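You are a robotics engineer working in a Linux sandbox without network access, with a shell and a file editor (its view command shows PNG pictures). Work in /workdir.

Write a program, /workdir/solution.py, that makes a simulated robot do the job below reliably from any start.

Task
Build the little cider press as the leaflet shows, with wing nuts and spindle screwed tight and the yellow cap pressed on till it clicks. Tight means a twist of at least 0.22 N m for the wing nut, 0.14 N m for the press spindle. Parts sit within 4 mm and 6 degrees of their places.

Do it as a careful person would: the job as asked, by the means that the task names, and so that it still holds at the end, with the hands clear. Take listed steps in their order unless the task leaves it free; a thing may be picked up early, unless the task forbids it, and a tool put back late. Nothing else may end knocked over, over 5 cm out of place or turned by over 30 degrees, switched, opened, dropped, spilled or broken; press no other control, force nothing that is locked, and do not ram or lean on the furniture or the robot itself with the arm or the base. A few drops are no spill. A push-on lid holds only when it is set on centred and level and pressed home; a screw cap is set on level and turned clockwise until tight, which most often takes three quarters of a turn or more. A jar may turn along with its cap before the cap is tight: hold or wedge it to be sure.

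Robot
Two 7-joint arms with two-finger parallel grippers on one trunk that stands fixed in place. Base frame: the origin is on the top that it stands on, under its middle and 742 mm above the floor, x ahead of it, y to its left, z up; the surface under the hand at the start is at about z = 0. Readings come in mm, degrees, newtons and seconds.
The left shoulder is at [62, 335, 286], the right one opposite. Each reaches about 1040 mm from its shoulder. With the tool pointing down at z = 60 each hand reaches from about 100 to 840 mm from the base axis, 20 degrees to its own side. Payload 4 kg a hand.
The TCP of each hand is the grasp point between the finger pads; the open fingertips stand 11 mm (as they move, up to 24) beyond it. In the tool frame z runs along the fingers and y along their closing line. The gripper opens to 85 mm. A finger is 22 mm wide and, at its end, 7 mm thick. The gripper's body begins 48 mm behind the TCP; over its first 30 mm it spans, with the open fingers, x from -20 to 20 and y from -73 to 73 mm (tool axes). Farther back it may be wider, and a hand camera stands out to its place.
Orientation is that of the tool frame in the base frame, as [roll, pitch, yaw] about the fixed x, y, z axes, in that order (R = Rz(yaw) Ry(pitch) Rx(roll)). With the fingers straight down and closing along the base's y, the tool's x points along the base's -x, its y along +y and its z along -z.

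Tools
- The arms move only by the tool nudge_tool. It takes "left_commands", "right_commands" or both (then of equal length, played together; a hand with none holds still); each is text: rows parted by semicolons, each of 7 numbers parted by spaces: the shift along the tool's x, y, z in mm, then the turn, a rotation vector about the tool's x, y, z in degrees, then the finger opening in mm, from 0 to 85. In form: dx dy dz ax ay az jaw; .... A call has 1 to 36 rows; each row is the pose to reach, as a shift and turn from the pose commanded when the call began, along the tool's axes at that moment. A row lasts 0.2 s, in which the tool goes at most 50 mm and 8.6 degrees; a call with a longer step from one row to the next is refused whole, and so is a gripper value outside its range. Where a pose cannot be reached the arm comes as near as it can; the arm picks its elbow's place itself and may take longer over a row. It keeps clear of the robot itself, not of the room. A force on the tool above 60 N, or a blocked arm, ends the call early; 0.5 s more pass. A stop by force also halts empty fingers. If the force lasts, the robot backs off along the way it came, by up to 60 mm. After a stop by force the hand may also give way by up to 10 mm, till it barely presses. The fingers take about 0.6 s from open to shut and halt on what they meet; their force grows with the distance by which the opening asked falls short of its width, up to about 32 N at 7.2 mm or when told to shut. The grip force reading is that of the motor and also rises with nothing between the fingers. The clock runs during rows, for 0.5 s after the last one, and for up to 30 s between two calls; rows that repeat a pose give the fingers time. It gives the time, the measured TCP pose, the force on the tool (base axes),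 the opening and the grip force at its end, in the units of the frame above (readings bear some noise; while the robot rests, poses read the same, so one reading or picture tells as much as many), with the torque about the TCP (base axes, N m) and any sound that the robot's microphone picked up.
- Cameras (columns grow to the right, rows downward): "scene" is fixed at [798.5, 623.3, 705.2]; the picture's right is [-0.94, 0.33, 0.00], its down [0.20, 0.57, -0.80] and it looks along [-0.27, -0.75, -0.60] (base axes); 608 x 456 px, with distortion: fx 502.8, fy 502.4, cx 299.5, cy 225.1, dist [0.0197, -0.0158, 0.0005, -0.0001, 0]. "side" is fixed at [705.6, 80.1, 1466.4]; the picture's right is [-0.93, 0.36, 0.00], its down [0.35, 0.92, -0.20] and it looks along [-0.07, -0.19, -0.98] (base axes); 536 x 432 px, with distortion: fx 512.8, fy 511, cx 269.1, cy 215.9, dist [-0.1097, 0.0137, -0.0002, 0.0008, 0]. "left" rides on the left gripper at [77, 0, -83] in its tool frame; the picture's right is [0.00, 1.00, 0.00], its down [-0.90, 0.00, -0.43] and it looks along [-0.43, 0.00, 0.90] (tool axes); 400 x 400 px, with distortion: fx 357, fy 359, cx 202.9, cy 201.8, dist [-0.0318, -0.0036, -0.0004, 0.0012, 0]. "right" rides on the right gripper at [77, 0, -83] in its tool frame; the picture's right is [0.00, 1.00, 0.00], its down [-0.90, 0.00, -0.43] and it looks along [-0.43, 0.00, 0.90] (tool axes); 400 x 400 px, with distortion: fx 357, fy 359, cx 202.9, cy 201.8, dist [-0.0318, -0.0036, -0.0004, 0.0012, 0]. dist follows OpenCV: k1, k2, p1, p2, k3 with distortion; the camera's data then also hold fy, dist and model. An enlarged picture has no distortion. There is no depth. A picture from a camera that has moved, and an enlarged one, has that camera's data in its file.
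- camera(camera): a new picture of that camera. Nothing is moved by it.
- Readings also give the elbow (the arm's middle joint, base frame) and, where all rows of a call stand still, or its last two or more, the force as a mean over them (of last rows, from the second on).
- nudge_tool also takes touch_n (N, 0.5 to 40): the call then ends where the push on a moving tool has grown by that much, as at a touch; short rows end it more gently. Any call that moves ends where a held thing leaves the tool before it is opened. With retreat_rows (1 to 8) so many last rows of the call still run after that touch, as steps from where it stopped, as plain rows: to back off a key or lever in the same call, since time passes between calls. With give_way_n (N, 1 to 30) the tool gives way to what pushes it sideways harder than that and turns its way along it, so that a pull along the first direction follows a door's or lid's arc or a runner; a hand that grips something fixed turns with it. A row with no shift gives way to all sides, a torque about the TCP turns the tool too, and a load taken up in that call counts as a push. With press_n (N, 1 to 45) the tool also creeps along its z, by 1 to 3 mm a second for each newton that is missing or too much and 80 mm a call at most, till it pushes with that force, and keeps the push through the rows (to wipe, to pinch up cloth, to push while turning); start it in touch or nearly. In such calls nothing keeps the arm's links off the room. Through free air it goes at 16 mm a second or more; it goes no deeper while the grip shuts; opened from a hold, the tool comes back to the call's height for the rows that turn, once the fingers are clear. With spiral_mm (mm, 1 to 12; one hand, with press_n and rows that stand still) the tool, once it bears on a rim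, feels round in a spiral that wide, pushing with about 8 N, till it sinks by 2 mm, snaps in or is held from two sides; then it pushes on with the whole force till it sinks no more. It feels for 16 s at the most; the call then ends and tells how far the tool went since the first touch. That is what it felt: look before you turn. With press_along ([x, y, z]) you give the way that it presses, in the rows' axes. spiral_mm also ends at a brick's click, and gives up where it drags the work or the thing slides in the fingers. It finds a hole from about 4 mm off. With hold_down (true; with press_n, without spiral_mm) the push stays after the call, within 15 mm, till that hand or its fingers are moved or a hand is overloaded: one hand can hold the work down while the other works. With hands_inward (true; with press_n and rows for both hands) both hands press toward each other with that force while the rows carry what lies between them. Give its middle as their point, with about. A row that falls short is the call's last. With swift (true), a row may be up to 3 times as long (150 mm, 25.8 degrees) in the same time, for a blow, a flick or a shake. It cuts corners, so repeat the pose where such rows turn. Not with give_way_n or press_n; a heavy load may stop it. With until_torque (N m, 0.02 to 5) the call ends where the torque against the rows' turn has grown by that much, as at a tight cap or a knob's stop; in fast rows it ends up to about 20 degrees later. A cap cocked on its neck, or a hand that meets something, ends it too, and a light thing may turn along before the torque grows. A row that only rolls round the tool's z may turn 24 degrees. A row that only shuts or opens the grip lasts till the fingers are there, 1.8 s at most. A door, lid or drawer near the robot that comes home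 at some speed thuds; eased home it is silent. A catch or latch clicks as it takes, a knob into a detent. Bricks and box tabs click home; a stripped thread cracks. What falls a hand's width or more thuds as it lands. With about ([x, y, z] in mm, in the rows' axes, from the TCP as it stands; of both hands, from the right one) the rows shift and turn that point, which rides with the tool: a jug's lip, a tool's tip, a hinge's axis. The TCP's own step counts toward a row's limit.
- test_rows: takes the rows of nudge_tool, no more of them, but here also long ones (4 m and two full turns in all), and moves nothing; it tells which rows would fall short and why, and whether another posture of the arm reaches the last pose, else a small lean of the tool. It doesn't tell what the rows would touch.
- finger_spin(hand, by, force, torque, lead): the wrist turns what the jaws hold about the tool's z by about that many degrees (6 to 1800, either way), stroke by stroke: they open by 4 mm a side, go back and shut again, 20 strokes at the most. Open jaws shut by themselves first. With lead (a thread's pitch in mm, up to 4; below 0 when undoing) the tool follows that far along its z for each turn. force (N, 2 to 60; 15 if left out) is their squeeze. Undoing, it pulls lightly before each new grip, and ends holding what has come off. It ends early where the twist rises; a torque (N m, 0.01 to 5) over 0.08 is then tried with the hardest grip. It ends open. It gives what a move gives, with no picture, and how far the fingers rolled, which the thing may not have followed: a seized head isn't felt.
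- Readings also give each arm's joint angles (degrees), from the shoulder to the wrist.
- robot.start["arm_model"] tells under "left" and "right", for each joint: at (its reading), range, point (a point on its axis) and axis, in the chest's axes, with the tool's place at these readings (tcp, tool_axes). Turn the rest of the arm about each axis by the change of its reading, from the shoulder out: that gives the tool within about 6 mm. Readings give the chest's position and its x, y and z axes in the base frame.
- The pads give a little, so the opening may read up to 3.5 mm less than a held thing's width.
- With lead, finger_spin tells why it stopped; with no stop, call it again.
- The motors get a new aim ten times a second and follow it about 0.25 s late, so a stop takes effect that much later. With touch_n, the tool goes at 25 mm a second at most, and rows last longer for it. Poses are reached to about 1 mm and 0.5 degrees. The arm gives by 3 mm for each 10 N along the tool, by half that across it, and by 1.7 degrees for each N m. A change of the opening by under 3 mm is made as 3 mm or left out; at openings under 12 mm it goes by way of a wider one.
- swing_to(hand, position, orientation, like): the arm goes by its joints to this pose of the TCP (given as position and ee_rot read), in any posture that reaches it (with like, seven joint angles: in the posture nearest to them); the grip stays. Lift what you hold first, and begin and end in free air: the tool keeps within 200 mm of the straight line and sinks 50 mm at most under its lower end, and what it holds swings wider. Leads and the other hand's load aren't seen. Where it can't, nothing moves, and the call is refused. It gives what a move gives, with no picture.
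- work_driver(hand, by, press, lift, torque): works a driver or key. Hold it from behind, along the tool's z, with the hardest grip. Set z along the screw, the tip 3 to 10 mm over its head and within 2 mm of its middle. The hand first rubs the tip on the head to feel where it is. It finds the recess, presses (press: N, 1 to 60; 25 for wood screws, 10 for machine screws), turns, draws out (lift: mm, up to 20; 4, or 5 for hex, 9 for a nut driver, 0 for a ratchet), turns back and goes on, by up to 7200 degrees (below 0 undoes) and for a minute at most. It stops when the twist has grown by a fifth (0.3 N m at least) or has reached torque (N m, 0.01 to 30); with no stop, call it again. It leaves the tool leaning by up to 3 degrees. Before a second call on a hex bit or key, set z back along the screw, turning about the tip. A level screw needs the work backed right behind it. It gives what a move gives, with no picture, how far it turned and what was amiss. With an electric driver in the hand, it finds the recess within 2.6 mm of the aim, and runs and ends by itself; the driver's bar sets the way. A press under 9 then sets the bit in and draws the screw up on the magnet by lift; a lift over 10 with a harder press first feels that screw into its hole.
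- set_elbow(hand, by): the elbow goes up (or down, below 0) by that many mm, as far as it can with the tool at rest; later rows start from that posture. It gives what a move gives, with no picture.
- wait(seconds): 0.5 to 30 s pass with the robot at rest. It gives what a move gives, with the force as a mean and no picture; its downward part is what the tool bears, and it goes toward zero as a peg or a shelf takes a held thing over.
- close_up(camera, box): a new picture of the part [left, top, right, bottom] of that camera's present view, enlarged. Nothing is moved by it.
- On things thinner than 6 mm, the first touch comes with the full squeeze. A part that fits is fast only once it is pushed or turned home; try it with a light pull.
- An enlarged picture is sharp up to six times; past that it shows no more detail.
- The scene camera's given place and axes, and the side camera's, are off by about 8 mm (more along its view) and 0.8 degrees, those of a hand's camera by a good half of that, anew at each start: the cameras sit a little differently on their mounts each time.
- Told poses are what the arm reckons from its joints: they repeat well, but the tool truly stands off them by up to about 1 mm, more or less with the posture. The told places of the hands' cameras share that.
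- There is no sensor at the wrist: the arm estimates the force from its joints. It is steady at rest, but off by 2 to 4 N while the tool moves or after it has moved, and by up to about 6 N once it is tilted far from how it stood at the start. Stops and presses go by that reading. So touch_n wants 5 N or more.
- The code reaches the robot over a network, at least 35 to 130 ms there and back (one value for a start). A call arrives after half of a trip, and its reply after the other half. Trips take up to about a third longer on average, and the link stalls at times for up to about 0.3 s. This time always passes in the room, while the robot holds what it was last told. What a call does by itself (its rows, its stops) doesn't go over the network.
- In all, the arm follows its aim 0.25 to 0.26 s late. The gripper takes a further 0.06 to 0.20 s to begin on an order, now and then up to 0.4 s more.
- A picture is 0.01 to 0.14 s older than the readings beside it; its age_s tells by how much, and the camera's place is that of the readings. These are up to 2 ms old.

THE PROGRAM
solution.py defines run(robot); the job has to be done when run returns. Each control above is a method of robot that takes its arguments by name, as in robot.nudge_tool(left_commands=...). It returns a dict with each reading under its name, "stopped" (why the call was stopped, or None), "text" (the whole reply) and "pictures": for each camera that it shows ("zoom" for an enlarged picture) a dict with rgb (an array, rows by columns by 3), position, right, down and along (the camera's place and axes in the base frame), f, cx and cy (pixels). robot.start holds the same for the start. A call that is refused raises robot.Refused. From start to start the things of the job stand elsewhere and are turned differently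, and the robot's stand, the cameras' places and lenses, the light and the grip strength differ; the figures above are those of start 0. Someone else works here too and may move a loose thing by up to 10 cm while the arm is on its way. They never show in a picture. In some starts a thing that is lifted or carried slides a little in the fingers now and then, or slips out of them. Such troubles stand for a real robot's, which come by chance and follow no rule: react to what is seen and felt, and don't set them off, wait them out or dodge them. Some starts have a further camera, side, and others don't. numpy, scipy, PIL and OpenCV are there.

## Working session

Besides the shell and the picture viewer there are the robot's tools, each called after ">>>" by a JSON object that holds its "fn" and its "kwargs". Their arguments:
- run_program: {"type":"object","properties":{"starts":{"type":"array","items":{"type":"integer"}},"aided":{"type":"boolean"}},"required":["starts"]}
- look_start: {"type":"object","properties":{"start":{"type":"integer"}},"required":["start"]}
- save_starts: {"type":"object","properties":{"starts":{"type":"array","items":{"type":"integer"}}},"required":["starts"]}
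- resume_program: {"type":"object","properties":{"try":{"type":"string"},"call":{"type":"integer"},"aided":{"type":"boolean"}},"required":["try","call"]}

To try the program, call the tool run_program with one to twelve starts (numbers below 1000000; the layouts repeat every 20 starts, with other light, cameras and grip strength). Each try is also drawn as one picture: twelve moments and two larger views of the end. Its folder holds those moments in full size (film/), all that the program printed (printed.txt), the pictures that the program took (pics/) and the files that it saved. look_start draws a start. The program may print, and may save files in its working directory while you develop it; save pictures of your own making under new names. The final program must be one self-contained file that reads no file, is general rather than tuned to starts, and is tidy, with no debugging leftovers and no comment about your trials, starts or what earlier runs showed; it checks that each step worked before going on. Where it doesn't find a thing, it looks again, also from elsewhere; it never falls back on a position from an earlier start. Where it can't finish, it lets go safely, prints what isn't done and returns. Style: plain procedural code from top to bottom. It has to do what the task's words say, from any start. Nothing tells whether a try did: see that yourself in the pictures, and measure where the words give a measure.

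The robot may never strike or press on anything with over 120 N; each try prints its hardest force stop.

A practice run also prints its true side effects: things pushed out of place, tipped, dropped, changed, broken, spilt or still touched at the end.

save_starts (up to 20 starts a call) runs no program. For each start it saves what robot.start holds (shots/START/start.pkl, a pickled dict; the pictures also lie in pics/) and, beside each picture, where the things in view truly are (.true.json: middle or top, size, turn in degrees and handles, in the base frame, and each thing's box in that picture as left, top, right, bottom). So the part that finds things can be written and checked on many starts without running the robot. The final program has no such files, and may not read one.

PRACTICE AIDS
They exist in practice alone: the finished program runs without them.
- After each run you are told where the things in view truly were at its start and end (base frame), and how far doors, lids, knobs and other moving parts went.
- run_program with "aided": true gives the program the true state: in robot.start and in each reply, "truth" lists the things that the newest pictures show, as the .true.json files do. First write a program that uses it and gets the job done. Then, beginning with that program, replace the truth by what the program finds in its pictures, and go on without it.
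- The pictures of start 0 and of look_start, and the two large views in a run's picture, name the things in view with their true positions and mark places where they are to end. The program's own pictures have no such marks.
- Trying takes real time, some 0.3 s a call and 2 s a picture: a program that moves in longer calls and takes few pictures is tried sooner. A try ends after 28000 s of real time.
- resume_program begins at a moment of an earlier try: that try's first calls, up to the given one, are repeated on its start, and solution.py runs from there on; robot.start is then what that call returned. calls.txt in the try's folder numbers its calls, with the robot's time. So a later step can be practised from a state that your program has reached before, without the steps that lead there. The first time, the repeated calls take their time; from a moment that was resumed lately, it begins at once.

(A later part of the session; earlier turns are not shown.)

>>> {"fn": "run_program", "kwargs": {"starts": [0,3,1,4,2,5]}}

```text
start 0: the program did not end by itself; ended at 16678 s after 6633 calls; force stops 0; side effects: none; picture: runs/022_start0/film.png
truly, at the start (base frame, mm): oak stave middle [627.0, -530.0, 65.0], turned 90.0 degrees; oak stave middle [627.0, -484.0, 65.0], turned 90.0 degrees; oak stave middle [627.0, -438.0, 65.0], turned 90.0 degrees; oak stave middle [627.0, -392.0, 65.0], turned 90.0 degrees; oak stave middle [627.0, -346.0, 65.0], turned 90.0 degrees; oak stave middle [559.0, -530.0, 65.0], turned 90.0 degrees; oak stave middle [559.0, -484.0, 65.0], turned 90.0 degrees; oak stave middle [559.0, -438.0, 65.0], turned 90.0 degrees; oak stave middle [559.0, -392.0, 65.0], turned 90.0 degrees; oak stave middle [559.0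, -346.0, 65.0], turned 90.0 degrees; steel hoop middle [430.0, -435.0, 24.0], turned 90.0 degrees; pressing plate middle [410.0, 85.0, 41.0], turned 90.0 degrees; pressing block middle [395.0, 220.0, 40.0], turned 90.0 degrees; cross beam middle [615.0, -145.0, 22.0], turned 90.0 degrees; press handle middle [515.0, 115.0, 19.0], turned 90.0 degrees; wing nut middle [605.0, 130.0, 24.0], turned 90.0 degrees
truly, at the end (base frame, mm): oak stave middle [627.0, -530.0, 65.0], turned 90.0 degrees; oak stave middle [398.0, -126.0, 91.0], turned 162.0 degrees; oak stave middle [420.0, -194.0, 91.0], turned -126.0 degrees; oak stave middle [306.0, -44.0, 6.0], turned -87.0 degrees; oak stave middle [490.0, -194.0, 91.0], turned 126.0 degrees; oak stave middle [375.0, -345.0, 18.0], turned -12.0 degrees; oak stave middle [490.0, -97.0, 91.0], turned -126.0 degrees; oak stave middle [420.0, -96.0, 91.0], turned 126.0 degrees; oak stave middle [455.0, -205.0, 91.0], turned -90.0 degrees; oak stave middle [455.0, -85.0, 91.0], turned -90.0 degrees; steel hoop middle [434.0, -435.0, 24.0], turned 89.0 degrees; pressing plate middle [410.0, 85.0, 41.0], turned 90.0 degrees; pressing block middle [395.0, 220.0, 40.0], turned 90.0 degrees; cross beam middle [615.0, -145.0, 22.0], turned 90.0 degrees; press handle middle [515.0, 115.0, 19.0], turned 90.0 degrees; wing nut middle [605.0, 130.0, 24.0], turned 90.0 degrees
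 146 Trying again: forced drop.
 511 Trying again: the right hand did not get to [354. -55. 181.].
1140 Trying again: forced drop.
1697 Trying again: forced drop.
1804 Trying again: the left hand did not get to [489.  63. 144.].
1945 Trying again: the left hand did not get to [534.  60. 155.].
2478 Trying again: the stave is not where it was seen.
3037 Trying again: forced drop.
3542 Trying again: the stave was not gripped.
4094 Trying again: the stave was not gripped.
4578 Trying again: the stave was not gripped.
5089 Trying again: the stave was not gripped.
5616 Trying again: the stave was not gripped.
6137 Trying again: the stave was not gripped.
6600 Trying again: the stave was not gripped.

start 3: the program ran to its end; ended at 1867 s after 715 calls; force stops 0; side effects: none; picture: runs/022_start3/film.png
truly, at the start (base frame, mm): oak stave middle [281.0, -323.0, 65.0], turned 45.0 degrees; oak stave middle [313.0, -291.0, 65.0], turned 45.0 degrees; oak stave middle [346.0, -258.0, 65.0], turned 45.0 degrees; oak stave middle [378.0, -225.0, 65.0], turned 45.0 degrees; oak stave middle [411.0, -193.0, 65.0], turned 45.0 degrees; oak stave middle [233.0, -275.0, 65.0], turned 45.0 degrees; oak stave middle [265.0, -242.0, 65.0], turned 45.0 degrees; oak stave middle [298.0, -210.0, 65.0], turned 45.0 degrees; oak stave middle [330.0, -177.0, 65.0], turned 45.0 degrees; oak stave middle [363.0, -145.0, 65.0], turned 45.0 degrees; steel hoop middle [209.0, -117.0, 24.0], turned 45.0 degrees; pressing plate middle [562.0, 265.0, 41.0], turned 45.0 degrees; pressing block middle [647.0, 371.0, 40.0], turned 45.0 degrees; cross beam middle [544.0, -42.0, 22.0], turned 45.0 degrees; press handle middle [658.0, 212.0, 19.0], turned 45.0 degrees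; wing nut middle [732.0, 159.0, 24.0], turned 45.0 degrees
truly, at the end (base frame, mm): oak stave middle [281.0, -323.0, 65.0], turned 45.0 degrees; oak stave middle [313.0, -291.0, 65.0], turned 45.0 degrees; oak stave middle [346.0, -258.0, 65.0], turned 45.0 degrees; oak stave middle [378.0, -226.0, 65.0], turned 45.0 degrees; oak stave middle [385.0, 32.0, 91.0], turned 43.0 degrees; oak stave middle [232.0, -275.0, 65.0], turned 45.0 degrees; oak stave middle [265.0, -243.0, 65.0], turned 45.0 degrees; oak stave middle [295.0, -213.0, 65.0], turned 45.0 degrees; oak stave middle [328.0, -109.0, 18.0], turned 134.0 degrees; oak stave middle [472.0, 114.0, 91.0], turned 43.0 degrees; steel hoop middle [165.0, -150.0, 24.0], turned 45.0 degrees; pressing plate middle [562.0, 265.0, 41.0], turned 45.0 degrees; pressing block middle [647.0, 371.0, 40.0], turned 45.0 degrees; cross beam middle [544.0, -42.0, 22.0], turned 45.0 degrees; press handle middle [657.0, 212.0, 19.0], turned 45.0 degrees; wing nut middle [732.0, 159.0, 24.0], turned 45.0 degrees
 147 Trying again: forced drop.
 239 Trying again: forced drop.
 268 Trying again: the left hand did not get to [ 271. -176.   79.].
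 305 Trying again: the left hand did not get to [ 268. -182.   74.].
 343 Trying again: the left hand did not get to [ 267. -182.   74.].
 380 Trying again: the left hand did not get to [ 271. -176.   78.].
 417 Trying again: the left hand did not get to [ 271. -176.   79.].
 454 Trying again: the left hand did not get to [ 271. -174.   80.].
 491 Trying again: the left hand did not get to [ 264. -186.   68.].
 528 Trying again: the left hand did not get to [ 268. -179.   75.].
 565 Trying again: the left hand did not get to [ 276. -168.   85.].
 602 Trying again: the left hand did not get to [ 267. -181.   73.].
 639 Trying again: the left hand did not get to [ 271. -176.   79.].
 676 Trying again: the left hand did not get to [ 271. -177.   78.].
 713 Trying again: the left hand did not get to [ 263. -186.   68.].
 713 Stopped: the stave could not be mounted.
 715 Not done: staves, hoop, plate, block, beam, wing nuts, spindle, handle, cap.

start 1: the program did not end by itself; ended at 6576 s after 2622 calls; force stops 0; side effects: none; picture: runs/022_start1/film.png
truly, at the start (base frame, mm): oak stave middle [627.0, -530.0, 65.0], turned 90.0 degrees; oak stave middle [627.0, -484.0, 65.0], turned 90.0 degrees; oak stave middle [627.0, -438.0, 65.0], turned 90.0 degrees; oak stave middle [627.0, -392.0, 65.0], turned 90.0 degrees; oak stave middle [627.0, -346.0, 65.0], turned 90.0 degrees; oak stave middle [559.0, -530.0, 65.0], turned 90.0 degrees; oak stave middle [559.0, -484.0, 65.0], turned 90.0 degrees; oak stave middle [559.0, -438.0, 65.0], turned 90.0 degrees; oak stave middle [559.0, -392.0, 65.0], turned 90.0 degrees; oak stave middle [559.0, -346.0, 65.0], turned 90.0 degrees; steel hoop middle [430.0, -435.0, 24.0], turned 90.0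 degrees; pressing plate middle [410.0, 85.0, 41.0], turned 90.0 degrees; pressing block middle [395.0, 220.0, 40.0], turned 90.0 degrees; cross beam middle [615.0, -145.0, 22.0], turned 90.0 degrees; press handle middle [515.0, 115.0, 19.0], turned 90.0 degrees; wing nut middle [605.0, 130.0, 24.0], turned 90.0 degrees
truly, at the end (base frame, mm): oak stave middle [627.0, -530.0, 65.0], turned 90.0 degrees; oak stave middle [627.0, -484.0, 65.0], turned 90.0 degrees; oak stave middle [627.0, -438.0, 65.0], turned 90.0 degrees; oak stave middle [627.0, -392.0, 65.0], turned 90.0 degrees; oak stave middle [627.0, -346.0, 65.0], turned 90.0 degrees; oak stave middle [559.0, -530.0, 65.0], turned 90.0 degrees; oak stave middle [559.0, -484.0, 65.0], turned 90.0 degrees; oak stave middle [559.0, -438.0, 65.0], turned 90.0 degrees; oak stave middle [559.0, -392.0, 65.0], turned 90.0 degrees; oak stave middle [559.0, -346.0, 65.0], turned 90.0 degrees; steel hoop middle [430.0, -435.0, 24.0], turned 90.0 degrees; pressing plate middle [303.0, -90.0, 58.0], turned -91.0 degrees; pressing block middle [455.0, -145.0, 86.0], turned 91.0 degrees; cross beam middle [455.0, -145.0, 180.0], turned 90.0 degrees; press handle middle [515.0, 115.0, 19.0], turned 90.0 degrees; wing nut middle [604.0, 131.0, 24.0], turned 89.0 degrees
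 127 Trying again: forced drop.
 602 GAVE UP plate the plate could not be mounted
 613 Trying again: forced drop.
 667 Trying again: the block is not home.
 724 Trying again: the block is not home.
 780 Trying again: the block is not home.
 834 Trying again: the block is not home.
 888 Trying again: the block is not home.
 943 Trying again: the block is not home.
 996 Trying again: the block is not home.
1052 Trying again: the block is not home.
1107 Trying again: the block is not home.
1162 Trying again: the block is not home.
1218 Trying again: the block is not home.
1278 Trying again: the block is not home.
1334 Trying again: the block is not home.
1334 GAVE UP block the block could not be mounted
1344 Trying again: forced drop.
1375 Trying again: the beam slipped out of the fingers.
1420 MOUNTED beam
1424 Trying again: the nut has shifted.
1434 Trying again: forced drop.
1979 Trying again: the nut is not where it was seen.
2589 MOUNTED nut

start 4: the simulator could not run this start; take another

start 2: the program did not end by itself; ended at 9683 s after 3100 calls; force stops 0; side effects: none; picture: runs/022_start2/film.png
truly, at the start (base frame, mm): oak stave middle [577.0, -480.0, 65.0], turned 90.0 degrees; oak stave middle [577.0, -434.0, 65.0], turned 90.0 degrees; oak stave middle [577.0, -388.0, 65.0], turned 90.0 degrees; oak stave middle [577.0, -342.0, 65.0], turned 90.0 degrees; oak stave middle [577.0, -296.0, 65.0], turned 90.0 degrees; oak stave middle [509.0, -480.0, 65.0], turned 90.0 degrees; oak stave middle [509.0, -434.0, 65.0], turned 90.0 degrees; oak stave middle [509.0, -388.0, 65.0], turned 90.0 degrees; oak stave middle [509.0, -342.0, 65.0], turned 90.0 degrees; oak stave middle [509.0, -296.0, 65.0], turned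 90.0 degrees; steel hoop middle [380.0, -385.0, 24.0], turned 90.0 degrees; pressing plate middle [360.0, 135.0, 41.0], turned 90.0 degrees; pressing block middle [345.0, 270.0, 40.0], turned 90.0 degrees; cross beam middle [565.0, -95.0, 22.0], turned 90.0 degrees; press handle middle [465.0, 165.0, 19.0], turned 90.0 degrees; wing nut middle [555.0, 180.0, 24.0], turned 90.0 degrees
truly, at the end (base frame, mm): oak stave middle [577.0, -480.0, 65.0], turned 90.0 degrees; oak stave middle [577.0, -434.0, 65.0], turned 90.0 degrees; oak stave middle [577.0, -388.0, 65.0], turned 90.0 degrees; oak stave middle [577.0, -342.0, 65.0], turned 90.0 degrees; oak stave middle [577.0, -296.0, 65.0], turned 90.0 degrees; oak stave middle [509.0, -480.0, 65.0], turned 90.0 degrees; oak stave middle [509.0, -434.0, 65.0], turned 90.0 degrees; oak stave middle [509.0, -388.0, 65.0], turned 90.0 degrees; oak stave middle [509.0, -342.0, 65.0], turned 90.0 degrees; oak stave middle [509.0, -296.0, 65.0], turned 90.0 degrees; steel hoop middle [380.0, -385.0, 24.0], turned 90.0 degrees; pressing plate middle [405.0, -95.0, 87.0], turned 159.0 degrees; pressing block middle [274.0, 14.0, 34.0], turned -91.0 degrees; cross beam middle [565.0, -95.0, 22.0], turned 90.0 degrees; press handle middle [465.0, 165.0, 19.0], turned 90.0 degrees; wing nut middle [555.0, 180.0, 24.0], turned 90.0 degrees
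 127 Trying again: forced drop.
 174 MOUNTED plate
 184 Trying again: forced drop.
 415 Trying again: the left hand did not get to [ 134. -284.  258.].
 656 Trying again: the left hand did not get to [ 208. -322.  258.].
 886 Trying again: the left hand did not get to [ 134. -284.  258.].
1096 Trying again: the left hand did not get to [ 154. -332.  258.].
1350 Trying again: the left hand did not get to [ 134. -284.  258.].
1607 Trying again: the left hand did not get to [ 134. -284.  258.].
1863 Trying again: the left hand did not get to [ 210. -270.  258.].
2088 Trying again: the left hand did not get to [ 134. -284.  258.].
2336 Trying again: the left hand did not get to [ 134. -284.  258.].
2598 Trying again: the left hand did not get to [ 210. -270.  258.].
2821 Trying again: the left hand did not get to [ 210. -270.  258.].
3063 Trying again: the left hand did not get to [ 134. -284.  258.].

start 5: the program did not end by itself; ended at 3269 s after 1288 calls; force stops 0; side effects: none; picture: runs/022_start5/film.png
truly, at the start (base frame, mm): oak stave middle [281.0, -323.0, 65.0], turned 45.0 degrees; oak stave middle [313.0, -291.0, 65.0], turned 45.0 degrees; oak stave middle [346.0, -258.0, 65.0], turned 45.0 degrees; oak stave middle [378.0, -225.0, 65.0], turned 45.0 degrees; oak stave middle [411.0, -193.0, 65.0], turned 45.0 degrees; oak stave middle [233.0, -275.0, 65.0], turned 45.0 degrees; oak stave middle [265.0, -242.0, 65.0], turned 45.0 degrees; oak stave middle [298.0, -210.0, 65.0], turned 45.0 degrees; oak stave middle [330.0, -177.0, 65.0], turned 45.0 degrees; oak stave middle [363.0, -145.0, 65.0], turned 45.0 degrees; steel hoop middle [209.0, -117.0, 24.0], turned 45.0 degrees; pressing plate middle [562.0, 265.0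, 41.0], turned 45.0 degrees; pressing block middle [647.0, 371.0, 40.0], turned 45.0 degrees; cross beam middle [544.0, -42.0, 22.0], turned 45.0 degrees; press handle middle [658.0, 212.0, 19.0], turned 45.0 degrees; wing nut middle [732.0, 159.0, 24.0], turned 45.0 degrees
truly, at the end (base frame, mm): oak stave middle [281.0, -323.0, 65.0], turned 45.0 degrees; oak stave middle [313.0, -290.0, 65.0], turned 45.0 degrees; oak stave middle [346.0, -258.0, 65.0], turned 45.0 degrees; oak stave middle [378.0, -225.0, 65.0], turned 45.0 degrees; oak stave middle [411.0, -193.0, 65.0], turned 45.0 degrees; oak stave middle [233.0, -275.0, 65.0], turned 45.0 degrees; oak stave middle [265.0, -242.0, 65.0], turned 45.0 degrees; oak stave middle [298.0, -210.0, 65.0], turned 45.0 degrees; oak stave middle [330.0, -177.0, 65.0], turned 45.0 degrees; oak stave middle [363.0, -145.0, 65.0], turned 45.0 degrees; steel hoop middle [209.0, -117.0, 24.0], turned 45.0 degrees; pressing plate middle [429.0, 72.0, 87.0], turned -14.0 degrees; pressing block middle [429.0, 73.0, 100.0], turned 47.0 degrees; cross beam middle [432.0, 71.0, 180.0], turned -135.0 degrees; press handle middle [658.0, 212.0, 19.0], turned 45.0 degrees; wing nut middle [508.0, 147.0, 201.0], turned 145.0 degrees
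 128 Trying again: forced drop.
 182 MOUNTED plate
 193 Trying again: forced drop.
 237 MOUNTED block
 248 Trying again: forced drop.
 294 MOUNTED beam
 297 Trying again: the nut has shifted.
 301 Trying again: the nut has shifted.
 311 Trying again: forced drop.
 430 MOUNTED nut
 433 Trying again: the nut has shifted.
 443 Trying again: forced drop.
 469 Trying again: the nut lies where the fingers cannot get at it.
 496 Trying again: the nut lies where the fingers cannot get at it.
 610 Trying again: the nut is not where it was seen.
 736 Trying again: the nut is not where it was seen.
 774 Trying again: the nut is not where it was seen.
1233 Trying again: the left hand did not get to [  84. -278.  286.].
```

```bash
cd /workdir; ls runs/022_start*/ | head -60; free -m; df -h . | tail -1; for s in 0 1 2 3 5; do wc runs/022_start$s/log.txt; tail -1 runs/022_start$s/log.txt | cut -c1-200; grep -c real runs/022_start$s/log.txt; grep real runs/022_start$s/log.txt | tail -1; done
```

```text
runs/022_start0/:
calls.txt
film
film.png
fits.pkl
log.txt
pics
printed.txt
solution.py
state_1140.pkl
state_115.pkl
state_146.pkl
state_1697.pkl
state_1804.pkl
state_1945.pkl
state_2478.pkl
state_3037.pkl
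state_3542.pkl
state_4094.pkl
state_4578.pkl
state_5089.pkl
state_511.pkl
state_5616.pkl
state_6137.pkl
state_6600.pkl
views.pkl

runs/022_start1/:
calls.txt
film
film.png
fits.pkl
log.txt
pics
printed.txt
solution.py
state_1052.pkl
state_1107.pkl
state_116.pkl
state_1162.pkl
state_1218.pkl
state_127.pkl
state_1278.pkl
state_1334.pkl
state_1344.pkl
state_1375.pkl
state_1420.pkl
state_1424.pkl
state_1434.pkl
state_1979.pkl
state_2589.pkl
state_602.pkl
state_613.pkl
state_667.pkl
state_724.pkl
state_780.pkl
state_834.pkl
state_888.pkl
state_943.pkl
state_996.pkl
               total        used        free      shared  buff/cache   available
Mem:            3984         380        3372          13         483        3604
Swap:              0           0           0
/dev/vda        252G  7.0G   75G   9% /
 1155 16431 92491 runs/022_start0/log.txt
6623 16659.5 search stave [200. -81.  19.] missing 1 cpu 54
23
6600 16589.9 ===== stave real 27821
  518  8519 45501 runs/022_start1/log.txt
2622 6575.6 spot nut v[758, 759, 760, 761]  
24
2589 6488.0 ===== nut real 25474
  567  8061 43470 runs/022_start2/log.txt
3100 9683.3 spot block v[905, 906, 907, 908]  cpu 3
16
3063 9583.0 ===== block real 27541
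  188  3993 21936 runs/022_start3/log.txt
 715 1867.4 end real 3657
18
 715 1867.4 end real 3657
  280  4965 26482 runs/022_start5/log.txt
1288 3269.3 spot nut v[348, 349, 350, 351]  cpu 3
19
1233 3134.3 ===== nut real 25728
```

```bash
cd /workdir; sed -n 1,120p runs/022_start3/log.txt | cut -c1-260
```

```text
  35   52.6 calibrate left True [ 431.8   71.     0.  -135.1    0.     0. ] [ 0.13 -5.11 -4.15 -0.09 -0.6   0.03] 
  63   91.6 calibrate right True [ 432.8   71.2    0.  -135.     0.     0. ] [-1.38 -2.78  2.95  0.32 -0.35 -0.  ] 
  88  129.8 spot beam v[17, 18, 19, 20, 21, 22, 23, 24] 0.86[-2, 160, 22, 0] cpu 4
  88  129.8 spot hoop v[17, 18, 19, 20, 21, 22, 23, 24] 0.99[289, -24, 23, 0] cpu 4
  88  129.8 spot handle v[17, 18, 19, 20, 21, 22, 23, 24] 0.55[-261, 59, 19, 0] cpu 5
  88  129.8 spot plate v[17, 18, 19, 20, 21, 22, 23, 24] 0.61[-231, -47, 41, 0] cpu 6
  88  129.8 spot spindle v[17, 18, 19, 20, 21, 22, 23, 24] 0.44[-201, 149, 60, 0] 0.22[-350, 147, 60, 0] cpu 6
  88  129.8 spot block v[17, 18, 19, 20, 21, 22, 23, 24] 0.88[-366, -61, 40, 0] cpu 5
  88  129.8 spot cap v[17, 18, 19, 20, 21, 22, 23, 24] 0.85[-391, 59, 20, 0] 0.47[-356, 150, 21, 0] cpu 3
  88  129.8 spot nut v[17, 18, 19, 20, 21, 22, 23, 24] 0.29[-276, 149, 23, 0] 0.24[-351, 148, 23, 0] cpu 4
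  99  178.9 spot nut v[25, 26, 27] 0.31[-351, 149, 23, 0] 0.19[-276, 149, 23, 0] 
  99  178.9 spot stave v[17, 18, 19, 20, 21, 22, 23, 24] 0.59[384, 174, 64, 0] 0.55[200, 105, 64, 0] 0.51[246, 105, 65, 0] 0.48[246, 173, 65, 0] 0.47[200, 173, 65, 0] 0.46[384, 106, 64, 0] 0.34[315, 173, 65, 0] cpu 4
 117  214.4 spot stave v[28, 29, 30, 31, 32] 0.64[338, 106, 65, 0] 0.59[200, 106, 65, 0] 0.56[338, 174, 65, 0] 0.56[292, 174, 64, 0] 0.56[384, 174, 65, 0] 0.55[200, 174, 65, 0] 0.54[292, 106, 65, 0] 0.54[246, 106, 65, 0] 0.53[246, 174, 65, 0] 0.50[385, 105, 65
 117  214.4 found {'stave': 10, 'hoop': 1, 'plate': 1, 'block': 1, 'beam': 1, 'nut': 2, 'spindle': 1, 'handle': 1, 'cap': 1}
 117  214.4 ===== stave real 306
 117  214.4 plan stave 20 goals right w30/46 grip [  0.    0.  116.6 -90.    0.  180. ] tool [ 365.  -145.1  128.6   44.8    0.   180. ] joints [8.8, 2.2, -13.9, 114.4, 6.7, 66.2, -119.3] 
 121  225.0 inspect right stave [ 364.2 -144.9   12.   135.    -0.     0. ] d [ 0.7  0.5 -0.   0.  -0.   0.1] v[33] q0.73 0.73 0.29 
 125  228.7 inspect right stave [ 363.9 -145.    12.   134.8    0.     0. ] d [ 0.1  0.2 -0.   0.   0.  -0.1] v[34] q0.85 0.85 0.22 
 130  235.6 measure_hold right stave w 30.0 d [-0.3 -0.2 -0.4 -0.3  0.8 -0. ] free [-0.  -0.2 -1.1 -0.3  1.  -0.1] v[35] q0.78 0.79 0.78 0.76 0.55 0.79 
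 133  239.7 let_go stave in press frame [-59.6   0.2  37.4 -89.9  -0.2   0.1]
 137  243.6 locate right stave [-0.3  0.2  0.7  0.1 -0.1 -0.2] v[36] q0.90 0.91 0.90 
 137  243.6 ===== stave real 349
 137  243.6 plan stave 18 goals right w30/46 grip [  0.   -0.  116.6 -90.    0.  180. ] tool [ 412.8 -193.1  128.6   44.3    0.   180. ] joints [35.0, 48.0, -28.1, 57.2, 21.1, 78.5, -13.8] 
 140  248.1 inspect right stave [ 412.1 -193.2   12.   134.9    0.     0. ] d [ 0.4  0.6 -0.   0.   0.   0.5] v[37] q0.73 0.73 0.07 
 144  251.9 inspect right stave [ 411.9 -193.4   12.   135.     0.     0. ] d [ 0.1  0.3 -0.   0.   0.   0.1] v[38] q0.87 0.87 0.11 
 147  257.2 FORCED DROP stave [395. -27. 274.] None
 147  257.2 ## Trying again: forced drop.
 147  257.2 ===== stave real 366
 159  276.9 spot stave v[39, 40, 41, 42]  cpu 3
 159  276.9 spot stave v[39, 40, 41, 42] 0.34[8, -1, 70, 85] 0.21[263, 21, 42, 65] 0.17[-45, 23, 164, 19] cpu 49
 168  321.2 pin_down stave None v[43, 44, 45] best 0.24 raw 0.57 cpu 3
 177  339.9 pin_down stave None v[46, 47, 48] best 0.00 raw 0.11 cpu 3
 186  358.9 pin_down stave None v[49, 50, 51] best -0.00 raw 0.14 cpu 3
 186  358.9 search stave [ 95.  43. 274.] missing 1 cpu 63
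 201  390.2 spot stave v[52, 53, 54, 55]  cpu 4
 201  390.2 spot stave v[52, 53, 54, 55] 0.76[106, 54, 86, 0] cpu 48
 210  435.7 pin_down stave ([105, 54, 84, 0], array([395.5, -41.9,  31.9, 132.2,   0. ,   0. ])) v[56, 57, 58] best 0.74 raw 0.74 
 210  435.7 search stave [  0. -40.   0.] missing 0 cpu 54
 210  435.7 plan stave 18 goals left w12/28 grip [  0.    0.  117.4 180.    0.  180. ] tool [395.5 -41.9 149.3 -47.8   0.  180. ] joints [7.3, 58.8, -73.9, 69.7, 37.1, 88.2, 92.6] 
 214  445.1 inspect left stave [395.8 -42.5  31.9 133.   -0.   -0. ] d [-0.6  0.2 -0.  -0.  -0.   0.8] v[59] q0.75 0.56 0.41 
 218  448.6 inspect left stave [395.5 -42.   31.9 133.   -0.   -0.1] d [ 0.5 -0.1 -0.  -0.   0.   0. ] v[60] q0.65 0.65 0.31 
 223  454.6 measure_hold left stave w 11.9 d [-0.1  0.1 -0.6  0.2  0.3  0.1] free [ 2.5  0.2 -3.1  0.3 -0.5  0.4] v[61] q0.76 0.77 0.64 0.45 0.64 0.74 
 225  457.1 let_go stave in press frame [ 59.4   0.2  55.3 -90.2  -0.4   0.2]
 229  460.6 locate left stave [-0.1 -0.1 -1.3 -0.1  0.1 -0. ] v[62] q0.64 0.64 0.63 
 229  460.6 ===== stave real 731
 229  460.6 plan stave 16 goals left w30/46 grip [  0.    0.  116.6  90.    0.  180. ] tool [ 332.2 -177.7  128.6 -134.5    0.   180. ] joints [14.5, 29.4, -42.5, 91.9, 21.1, 67.1, -16.2] 
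 232  465.5 inspect left stave [ 330.7 -177.6   12.   134.9    0.    -0. ] d [ 1.1  1.  -0.  -0.   0.  -0.6] v[63] q0.84 0.84 0.55 
 236  469.1 inspect left stave [ 330.5 -177.6   12.   135.1    0.    -0. ] d [ 0.1  0.2 -0.   0.   0.   0.1] v[64] q0.95 0.95 0.42 
 239  474.2 FORCED DROP stave [381. -38. 274.] thud
 239  474.2 ## Trying again: forced drop.
 239  474.2 ===== stave real 747
 254  501.4 spot stave v[65, 66, 67, 68]  
 254  501.4 spot stave v[65, 66, 67, 68] 0.64[199, 56, 15, 88] cpu 47
 263  546.5 pin_down stave ([198, 55, 19, 89], array([363.8, -67.8,  18.2, -40.3,  -0.8,  89.4])) v[69, 70, 71] best 0.72 raw 0.80 cpu 3
 263  546.5 search stave [113.  41. 274.] missing 0 cpu 53
 263  546.5 plan stave 16 goals left w30/46 grip [  0.1  20.7 117.6  90.   56.  180. ] tool [ 287.8 -157.3   40.    50.2  -33.4  179.1] joints [-44.2, 16.2, -28.9, 84.4, 8.0, 81.5, -7.0] 
 267  566.1   send travel<fetch left 7 [ 278.2 -173.8  108.2   52.   -33.4  177.8] e [ 21.9   4.3 -20.9  -0.3   0.   -1.5] F [ 7.   8.1 15.8] T [-0.64 -0.11  0.22] w 46.5   [67.0, 63.2, -35.1, 57.2, 51.4, 96.8, -152.1]
 268  566.9   send travel<fetch left 1 [ 278.2 -173.9  108.1   52.1  -33.2  177.7] e [ 21.8   4.4 -20.9  -0.4  -0.2  -1.6] F [ 7.   7.6 15.1] T [-0.61 -0.11  0.2 ] w 46.5   [66.9, 63.1, -35.2, 57.4, 51.4, 96.6, -152.3]
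 268  566.9 ## Trying again: the left hand did not get to [ 271. -176.   79.].
 268  566.9 ===== stave real 930
 269  571.9   send travel<park left 21 [ 402.8  309.2  327.9   28.8   -8.4 -179.4] e [ 0.2  9.1  2.1  0.9 -0.3  1.1] F [-0.2  0.   0.4] T [-0.18 -0.24 -0.07] w 85.1   [-36.9, 2.1, -46.2, 101.9, 7.6, 70.5, -40.2]
 283  595.3 spot stave v[72, 73, 74, 75] 0.34[301, 106, 64, 0] 0.28[269, 163, 65, 0] 
 292  612.6 pin_down stave None v[76, 77, 78] best 0.34 raw 0.41 
 292  612.6 spot stave v[72, 73, 74, 75] 0.65[198, 57, 19, 90] 0.39[195, 62, 41, 80] 0.34[189, -80, 23, 88] cpu 47
 301  657.4 pin_down stave ([199, 55, 19, 89], array([364. , -68.2,  18.1, -40.2,  -0.4,  89.3])) v[79, 80, 81] best 0.71 raw 0.77 cpu 3
 301  657.4 search stave [198.  55.  19.] missing 0 cpu 56
 301  657.4 plan stave 16 goals left w30/46 grip [   0.    19.5  118.7  -90.   -48.  -180. ] tool [ 287.4 -158.6   39.  -129.9   41.3 -179.5] joints [-49.3, 17.2, -36.1, 84.3, 10.2, 81.5, -9.2] 
 304  673.5   send travel<fetch left 13 [ 278.4 -136.6  160.9 -119.6   38.5 -179.5] e [-88.8  20.3 -38.4  -6.6   2.7  -7.9] F [-0.8 -0.1  2.6] T [-0.24 -0.09 -0.14] w 46.5   [65.2, 61.9, -38.3, 53.6, 50.2, 109.2, 23.7]
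 305  674.3   send travel<fetch left 3 [ 278.  -139.1  156.5 -120.2   38.6 -179.6] e [-84.3  19.  -36.5  -6.3   2.7  -7.4] F [-0.6  0.   1.7] T [-0.16 -0.04 -0.11] w 46.5   [65.5, 62.4, -38.2, 53.4, 50.5, 108.9, 24.0]
 305  674.3 ## Trying again: the left hand did not get to [ 268. -182.   74.].
 305  674.3 ===== stave real 1089
 306  675.1   send travel<park left 21 [ 278.  -139.1  156.6 -120.2   38.5 -179.6] e [ 90.2 446.5 156.6  42.5 -19.3  90. ] F [-0.5  0.1  1.8] T [-0.16 -0.03 -0.11] w 85.1   [65.5, 62.4, -38.2, 53.4, 50.5, 108.9, 24.0]
 321  702.1 spot stave v[82, 83, 84, 85] 0.36[301, 105, 65, 0] 0.26[347, 95, 64, 0] 0.24[269, 163, 65, 0] 
 330  719.8 pin_down stave None v[86, 87, 88] best 0.00 raw 0.46 cpu 3
 330  719.8 spot stave v[82, 83, 84, 85] 0.66[198, 57, 20, 89] 0.39[193, 61, 42, 79] cpu 51
 339  764.1 pin_down stave ([199, 55, 19, 89], array([364. , -68.4,  18.1, -40.2,  -0.6,  89.4])) v[89, 90, 91] best 0.69 raw 0.74 cpu 3
 339  764.1 search stave [199.  55.  19.] missing 0 cpu 60
 339  764.1 plan stave 16 goals left w30/46 grip [  0.1  19.7 118.7  90.   48.  180. ] tool [ 287.3 -158.8   39.1   50.3  -41.4  179.2] joints [-30.5, 14.3, -10.1, 85.0, 2.8, 80.8, -2.0] 
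 342  779.5   send travel<fetch left 9 [ 283.9 -118.8  161.6   47.6  -37.3  179.3] e [102.4 -27.1 -27.5  -1.6  -4.1   2. ] F [-0.4  1.1  1.5] T [-0.31 -0.04 -0.24] w 46.5   [66.8, 52.8, -29.3, 69.3, 46.7, 95.3, -148.6]
 343  780.2   send travel<fetch left 3 [ 283.3 -120.   160.9   47.6  -37.2  179.2] e [100.9 -26.8 -27.8  -1.7  -4.2   2. ] F [-0.4  1.   1.5] T [-0.28 -0.03 -0.2 ] w 46.5   [66.9, 52.9, -29.3, 69.2, 46.8, 95.2, -148.7]
 343  780.2 ## Trying again: the left hand did not get to [ 267. -182.   74.].
 343  780.2 ===== stave real 1319
 358  809.1 spot stave v[92, 93, 94, 95] 0.35[301, 105, 65, 0] 0.31[267, 163, 65, 0] cpu 3
 367  827.2 pin_down stave None v[96, 97, 98] best 0.39 raw 0.43 cpu 3
 367  827.2 spot stave v[92, 93, 94, 95] 0.68[198, 56, 17, 90] 0.40[195, 62, 41, 81] cpu 52
 376  871.7 pin_down stave ([198, 55, 19, 90], array([363.6, -67.7,  18.9, -40.2,  -0.8,  90. ])) v[99, 100, 101] best 0.78 raw 0.84 cpu 4
 376  871.7 search stave [199.  55.  19.] missing 0 cpu 63
 376  871.7 plan stave 16 goals left w30/46 grip [  0.1  21.7 117.5  90.   56.  180. ] tool [ 287.6 -157.3   40.6   50.3  -34.   179.1] joints [-3.3, 14.2, 25.5, 86.0, -5.9, 81.1, 6.5] 
 379  887.4   send travel<fetch left 7 [ 270.3 -176.4  129.    50.3  -33.7  179.1] e [ 28.1   0.2 -42.2  -0.   -0.3   0. ] F [ 0.1 -0.3  0.1] T [-0.07 -0.04 -0.1 ] w 46.5   [78.0, 57.9, -8.0, 55.9, 31.0, 91.3, -139.9]
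 380  888.2   send travel<fetch left 2 [ 270.7 -176.1  129.1   50.3  -33.7  179.1] e [ 28.6   0.4 -42.   -0.   -0.3   0. ] F [-0.3  0.3  0.5] T [-0.16 -0.06 -0.14] w 46.5   [78.0, 57.8, -8.0, 56.0, 31.0, 91.3, -139.9]
 380  888.2 ## Trying again: the left hand did not get to [ 271. -176.   78.].
 380  888.2 ===== stave real 1549
 395  916.7 spot stave v[102, 103, 104, 105] 0.37[301, 105, 65, 0] 0.26[269, 163, 65, 0] cpu 3
 404  934.5 pin_down stave None v[106, 107, 108] best 0.43 raw 0.47 cpu 3
 404  934.5 spot stave v[102, 103, 104, 105] 0.61[198, 57, 18, 90] 0.42[195, 61, 40, 80] cpu 56
 413  979.2 pin_down stave ([198, 55, 19, 89], array([363.7, -67.6,  18.4, -40.3,  -0.4,  89.5])) v[109, 110, 111] best 0.78 raw 0.83 cpu 3
 413  979.2 search stave [198.  55.  19.] missing 0 cpu 66
 413  979.2 plan stave 16 goals left w30/46 grip [   0.    20.6  117.6  -90.   -56.  -180. ] tool [ 287.8 -157.1   40.1 -130.    33.5 -179.5] joints [-4.3, 14.3, 24.8, 86.0, -6.0, 81.0, 7.0] 
 416  996.5   send travel<fetch left 12 [ 270.8 -175.9  125.8 -129.7   33.6 -179.6] e [-26.2   0.2 -39.2  -0.2  -0.1  -0.3] F [ 0.1 -0.7  0.2] T [-0.06  0.08 -0.1 ] w 46.5   [74.7, 59.1, -16.0, 55.3, 36.4, 93.5, 37.2]
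 417  998.0   send travel<fetch left 2 [ 270.7 -177.1  125.2 -130.2   33.5 -179.6] e [-25.   -0.5 -39.2   0.1  -0.    0.2] F [-0.7 -0.5  0.9] T [-0.05  0.01 -0.1 ] w 46.5   [74.8, 59.1, -16.0, 55.5, 36.6, 93.2, 37.4]
 417  998.0 ## Trying again: the left hand did not get to [ 271. -176.   79.].
 417  998.0 ===== stave real 1807
 432 1027.4 spot stave v[112, 113, 114, 115] 0.36[301, 105, 65, 0] 0.27[268, 163, 65, 0] cpu 3
 441 1045.4 pin_down stave None v[116, 117, 118] best 0.42 raw 0.42 cpu 3
 441 1045.4 spot stave v[112, 113, 114, 115] 0.62[198, 56, 16, 90] 0.40[195, 61, 39, 81] cpu 55
 450 1089.9 pin_down stave ([198, 55, 19, 90], array([ 296.1, -148.1,   18.7,  139.9,    2.6,   89.9])) v[119, 120, 121] best 0.72 raw 0.80 cpu 3
 450 1089.9 search stave [198.  55.  19.] missing 0 cpu 65
 450 1089.9 plan stave 16 goals left w30/46 grip [ -0.3 -21.4 104.6  90.  -48.  180. ] tool [ 295.8 -147.4   40.  -127.8   42.1 -176.5] joints [-6.1, 14.4, 22.1, 85.4, -5.2, 81.5, 6.3] 
 453 1107.0   send travel<fetch left 13 [ 276.5 -153.2  161.3 -123.3   40.9 -176.7] e [-69.1   5.5 -47.4  -3.2   1.   -3.4] F [-1.2 -0.7  0.7] T [-0.05 -0.05 -0.2 ] w 46.5   [76.1, 59.0, -15.0, 53.0, 38.9, 102.1, 33.6]
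 454 1107.8   send travel<fetch left 2 [ 276.6 -152.9  161.8 -123.2   40.8 -176.7] e [-69.6   5.6 -47.6  -3.2   1.1  -3.5] F [-1.2 -0.9  0.9] T [-0.04 -0.04 -0.2 ] w 46.5   [76.1, 58.9, -15.0, 53.1, 38.8, 102.1, 33.6]
 454 1107.8 ## Trying again: the left hand did not get to [ 271. -174.   80.].
 454 1107.8 ===== stave real 2060
 468 1134.0 spot stave v[122, 123, 124, 125] 0.34[301, 105, 64, 0] 0.28[269, 162, 65, 0] cpu 3
 477 1151.7 pin_down stave None v[126, 127, 128] best 0.29 raw 0.52 cpu 3
 477 1151.7 spot stave v[122, 123, 124, 125] 0.62[198, 55, 15, 90] 0.44[196, 61, 39, 79] cpu 57
 486 1196.0 pin_down stave ([198, 55, 19, 90], array([364.1, -68. ,  18.1, 139.8,   0.7, -89.5])) v[129, 130, 131] best 0.70 raw 0.79 cpu 3
 486 1196.0 search stave [198.  55.  19.] missing 0 cpu 67
 486 1196.0 plan stave 16 goals left w30/46 grip [ -0.1 -18.7 119.4 -90.   40.  180. ] tool [ 287.1 -159.    37.9   50.7  -49.5  178.9] joints [-6.7, 14.1, 21.3, 85.7, -5.1, 81.1, 5.9] 
 490 1214.8   send travel<fetch left 10 [ 280.5 -120.4  160.2   47.2  -44.6  179.6] e [109.7 -28.5 -14.3  -1.9  -4.9   2.3] F [-0.6 -0.5  1.2] T [-0.16  0.12 -0.22] w 46.5   [77.6, 54.5, -12.2, 65.4, 40.2, 96.1, -143.3]
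 491 1215.6   send travel<fetch left 3 [ 280.2 -120.6  159.2   47.2  -44.6  179.5] e [108.7 -28.6 -13.9  -2.   -4.9   2.3] F [-0.8 -0.8  1.2] T [-0.11  0.07 -0.21] w 46.5   [77.6, 54.5, -12.2, 65.6, 40.2, 95.9, -143.5]
```

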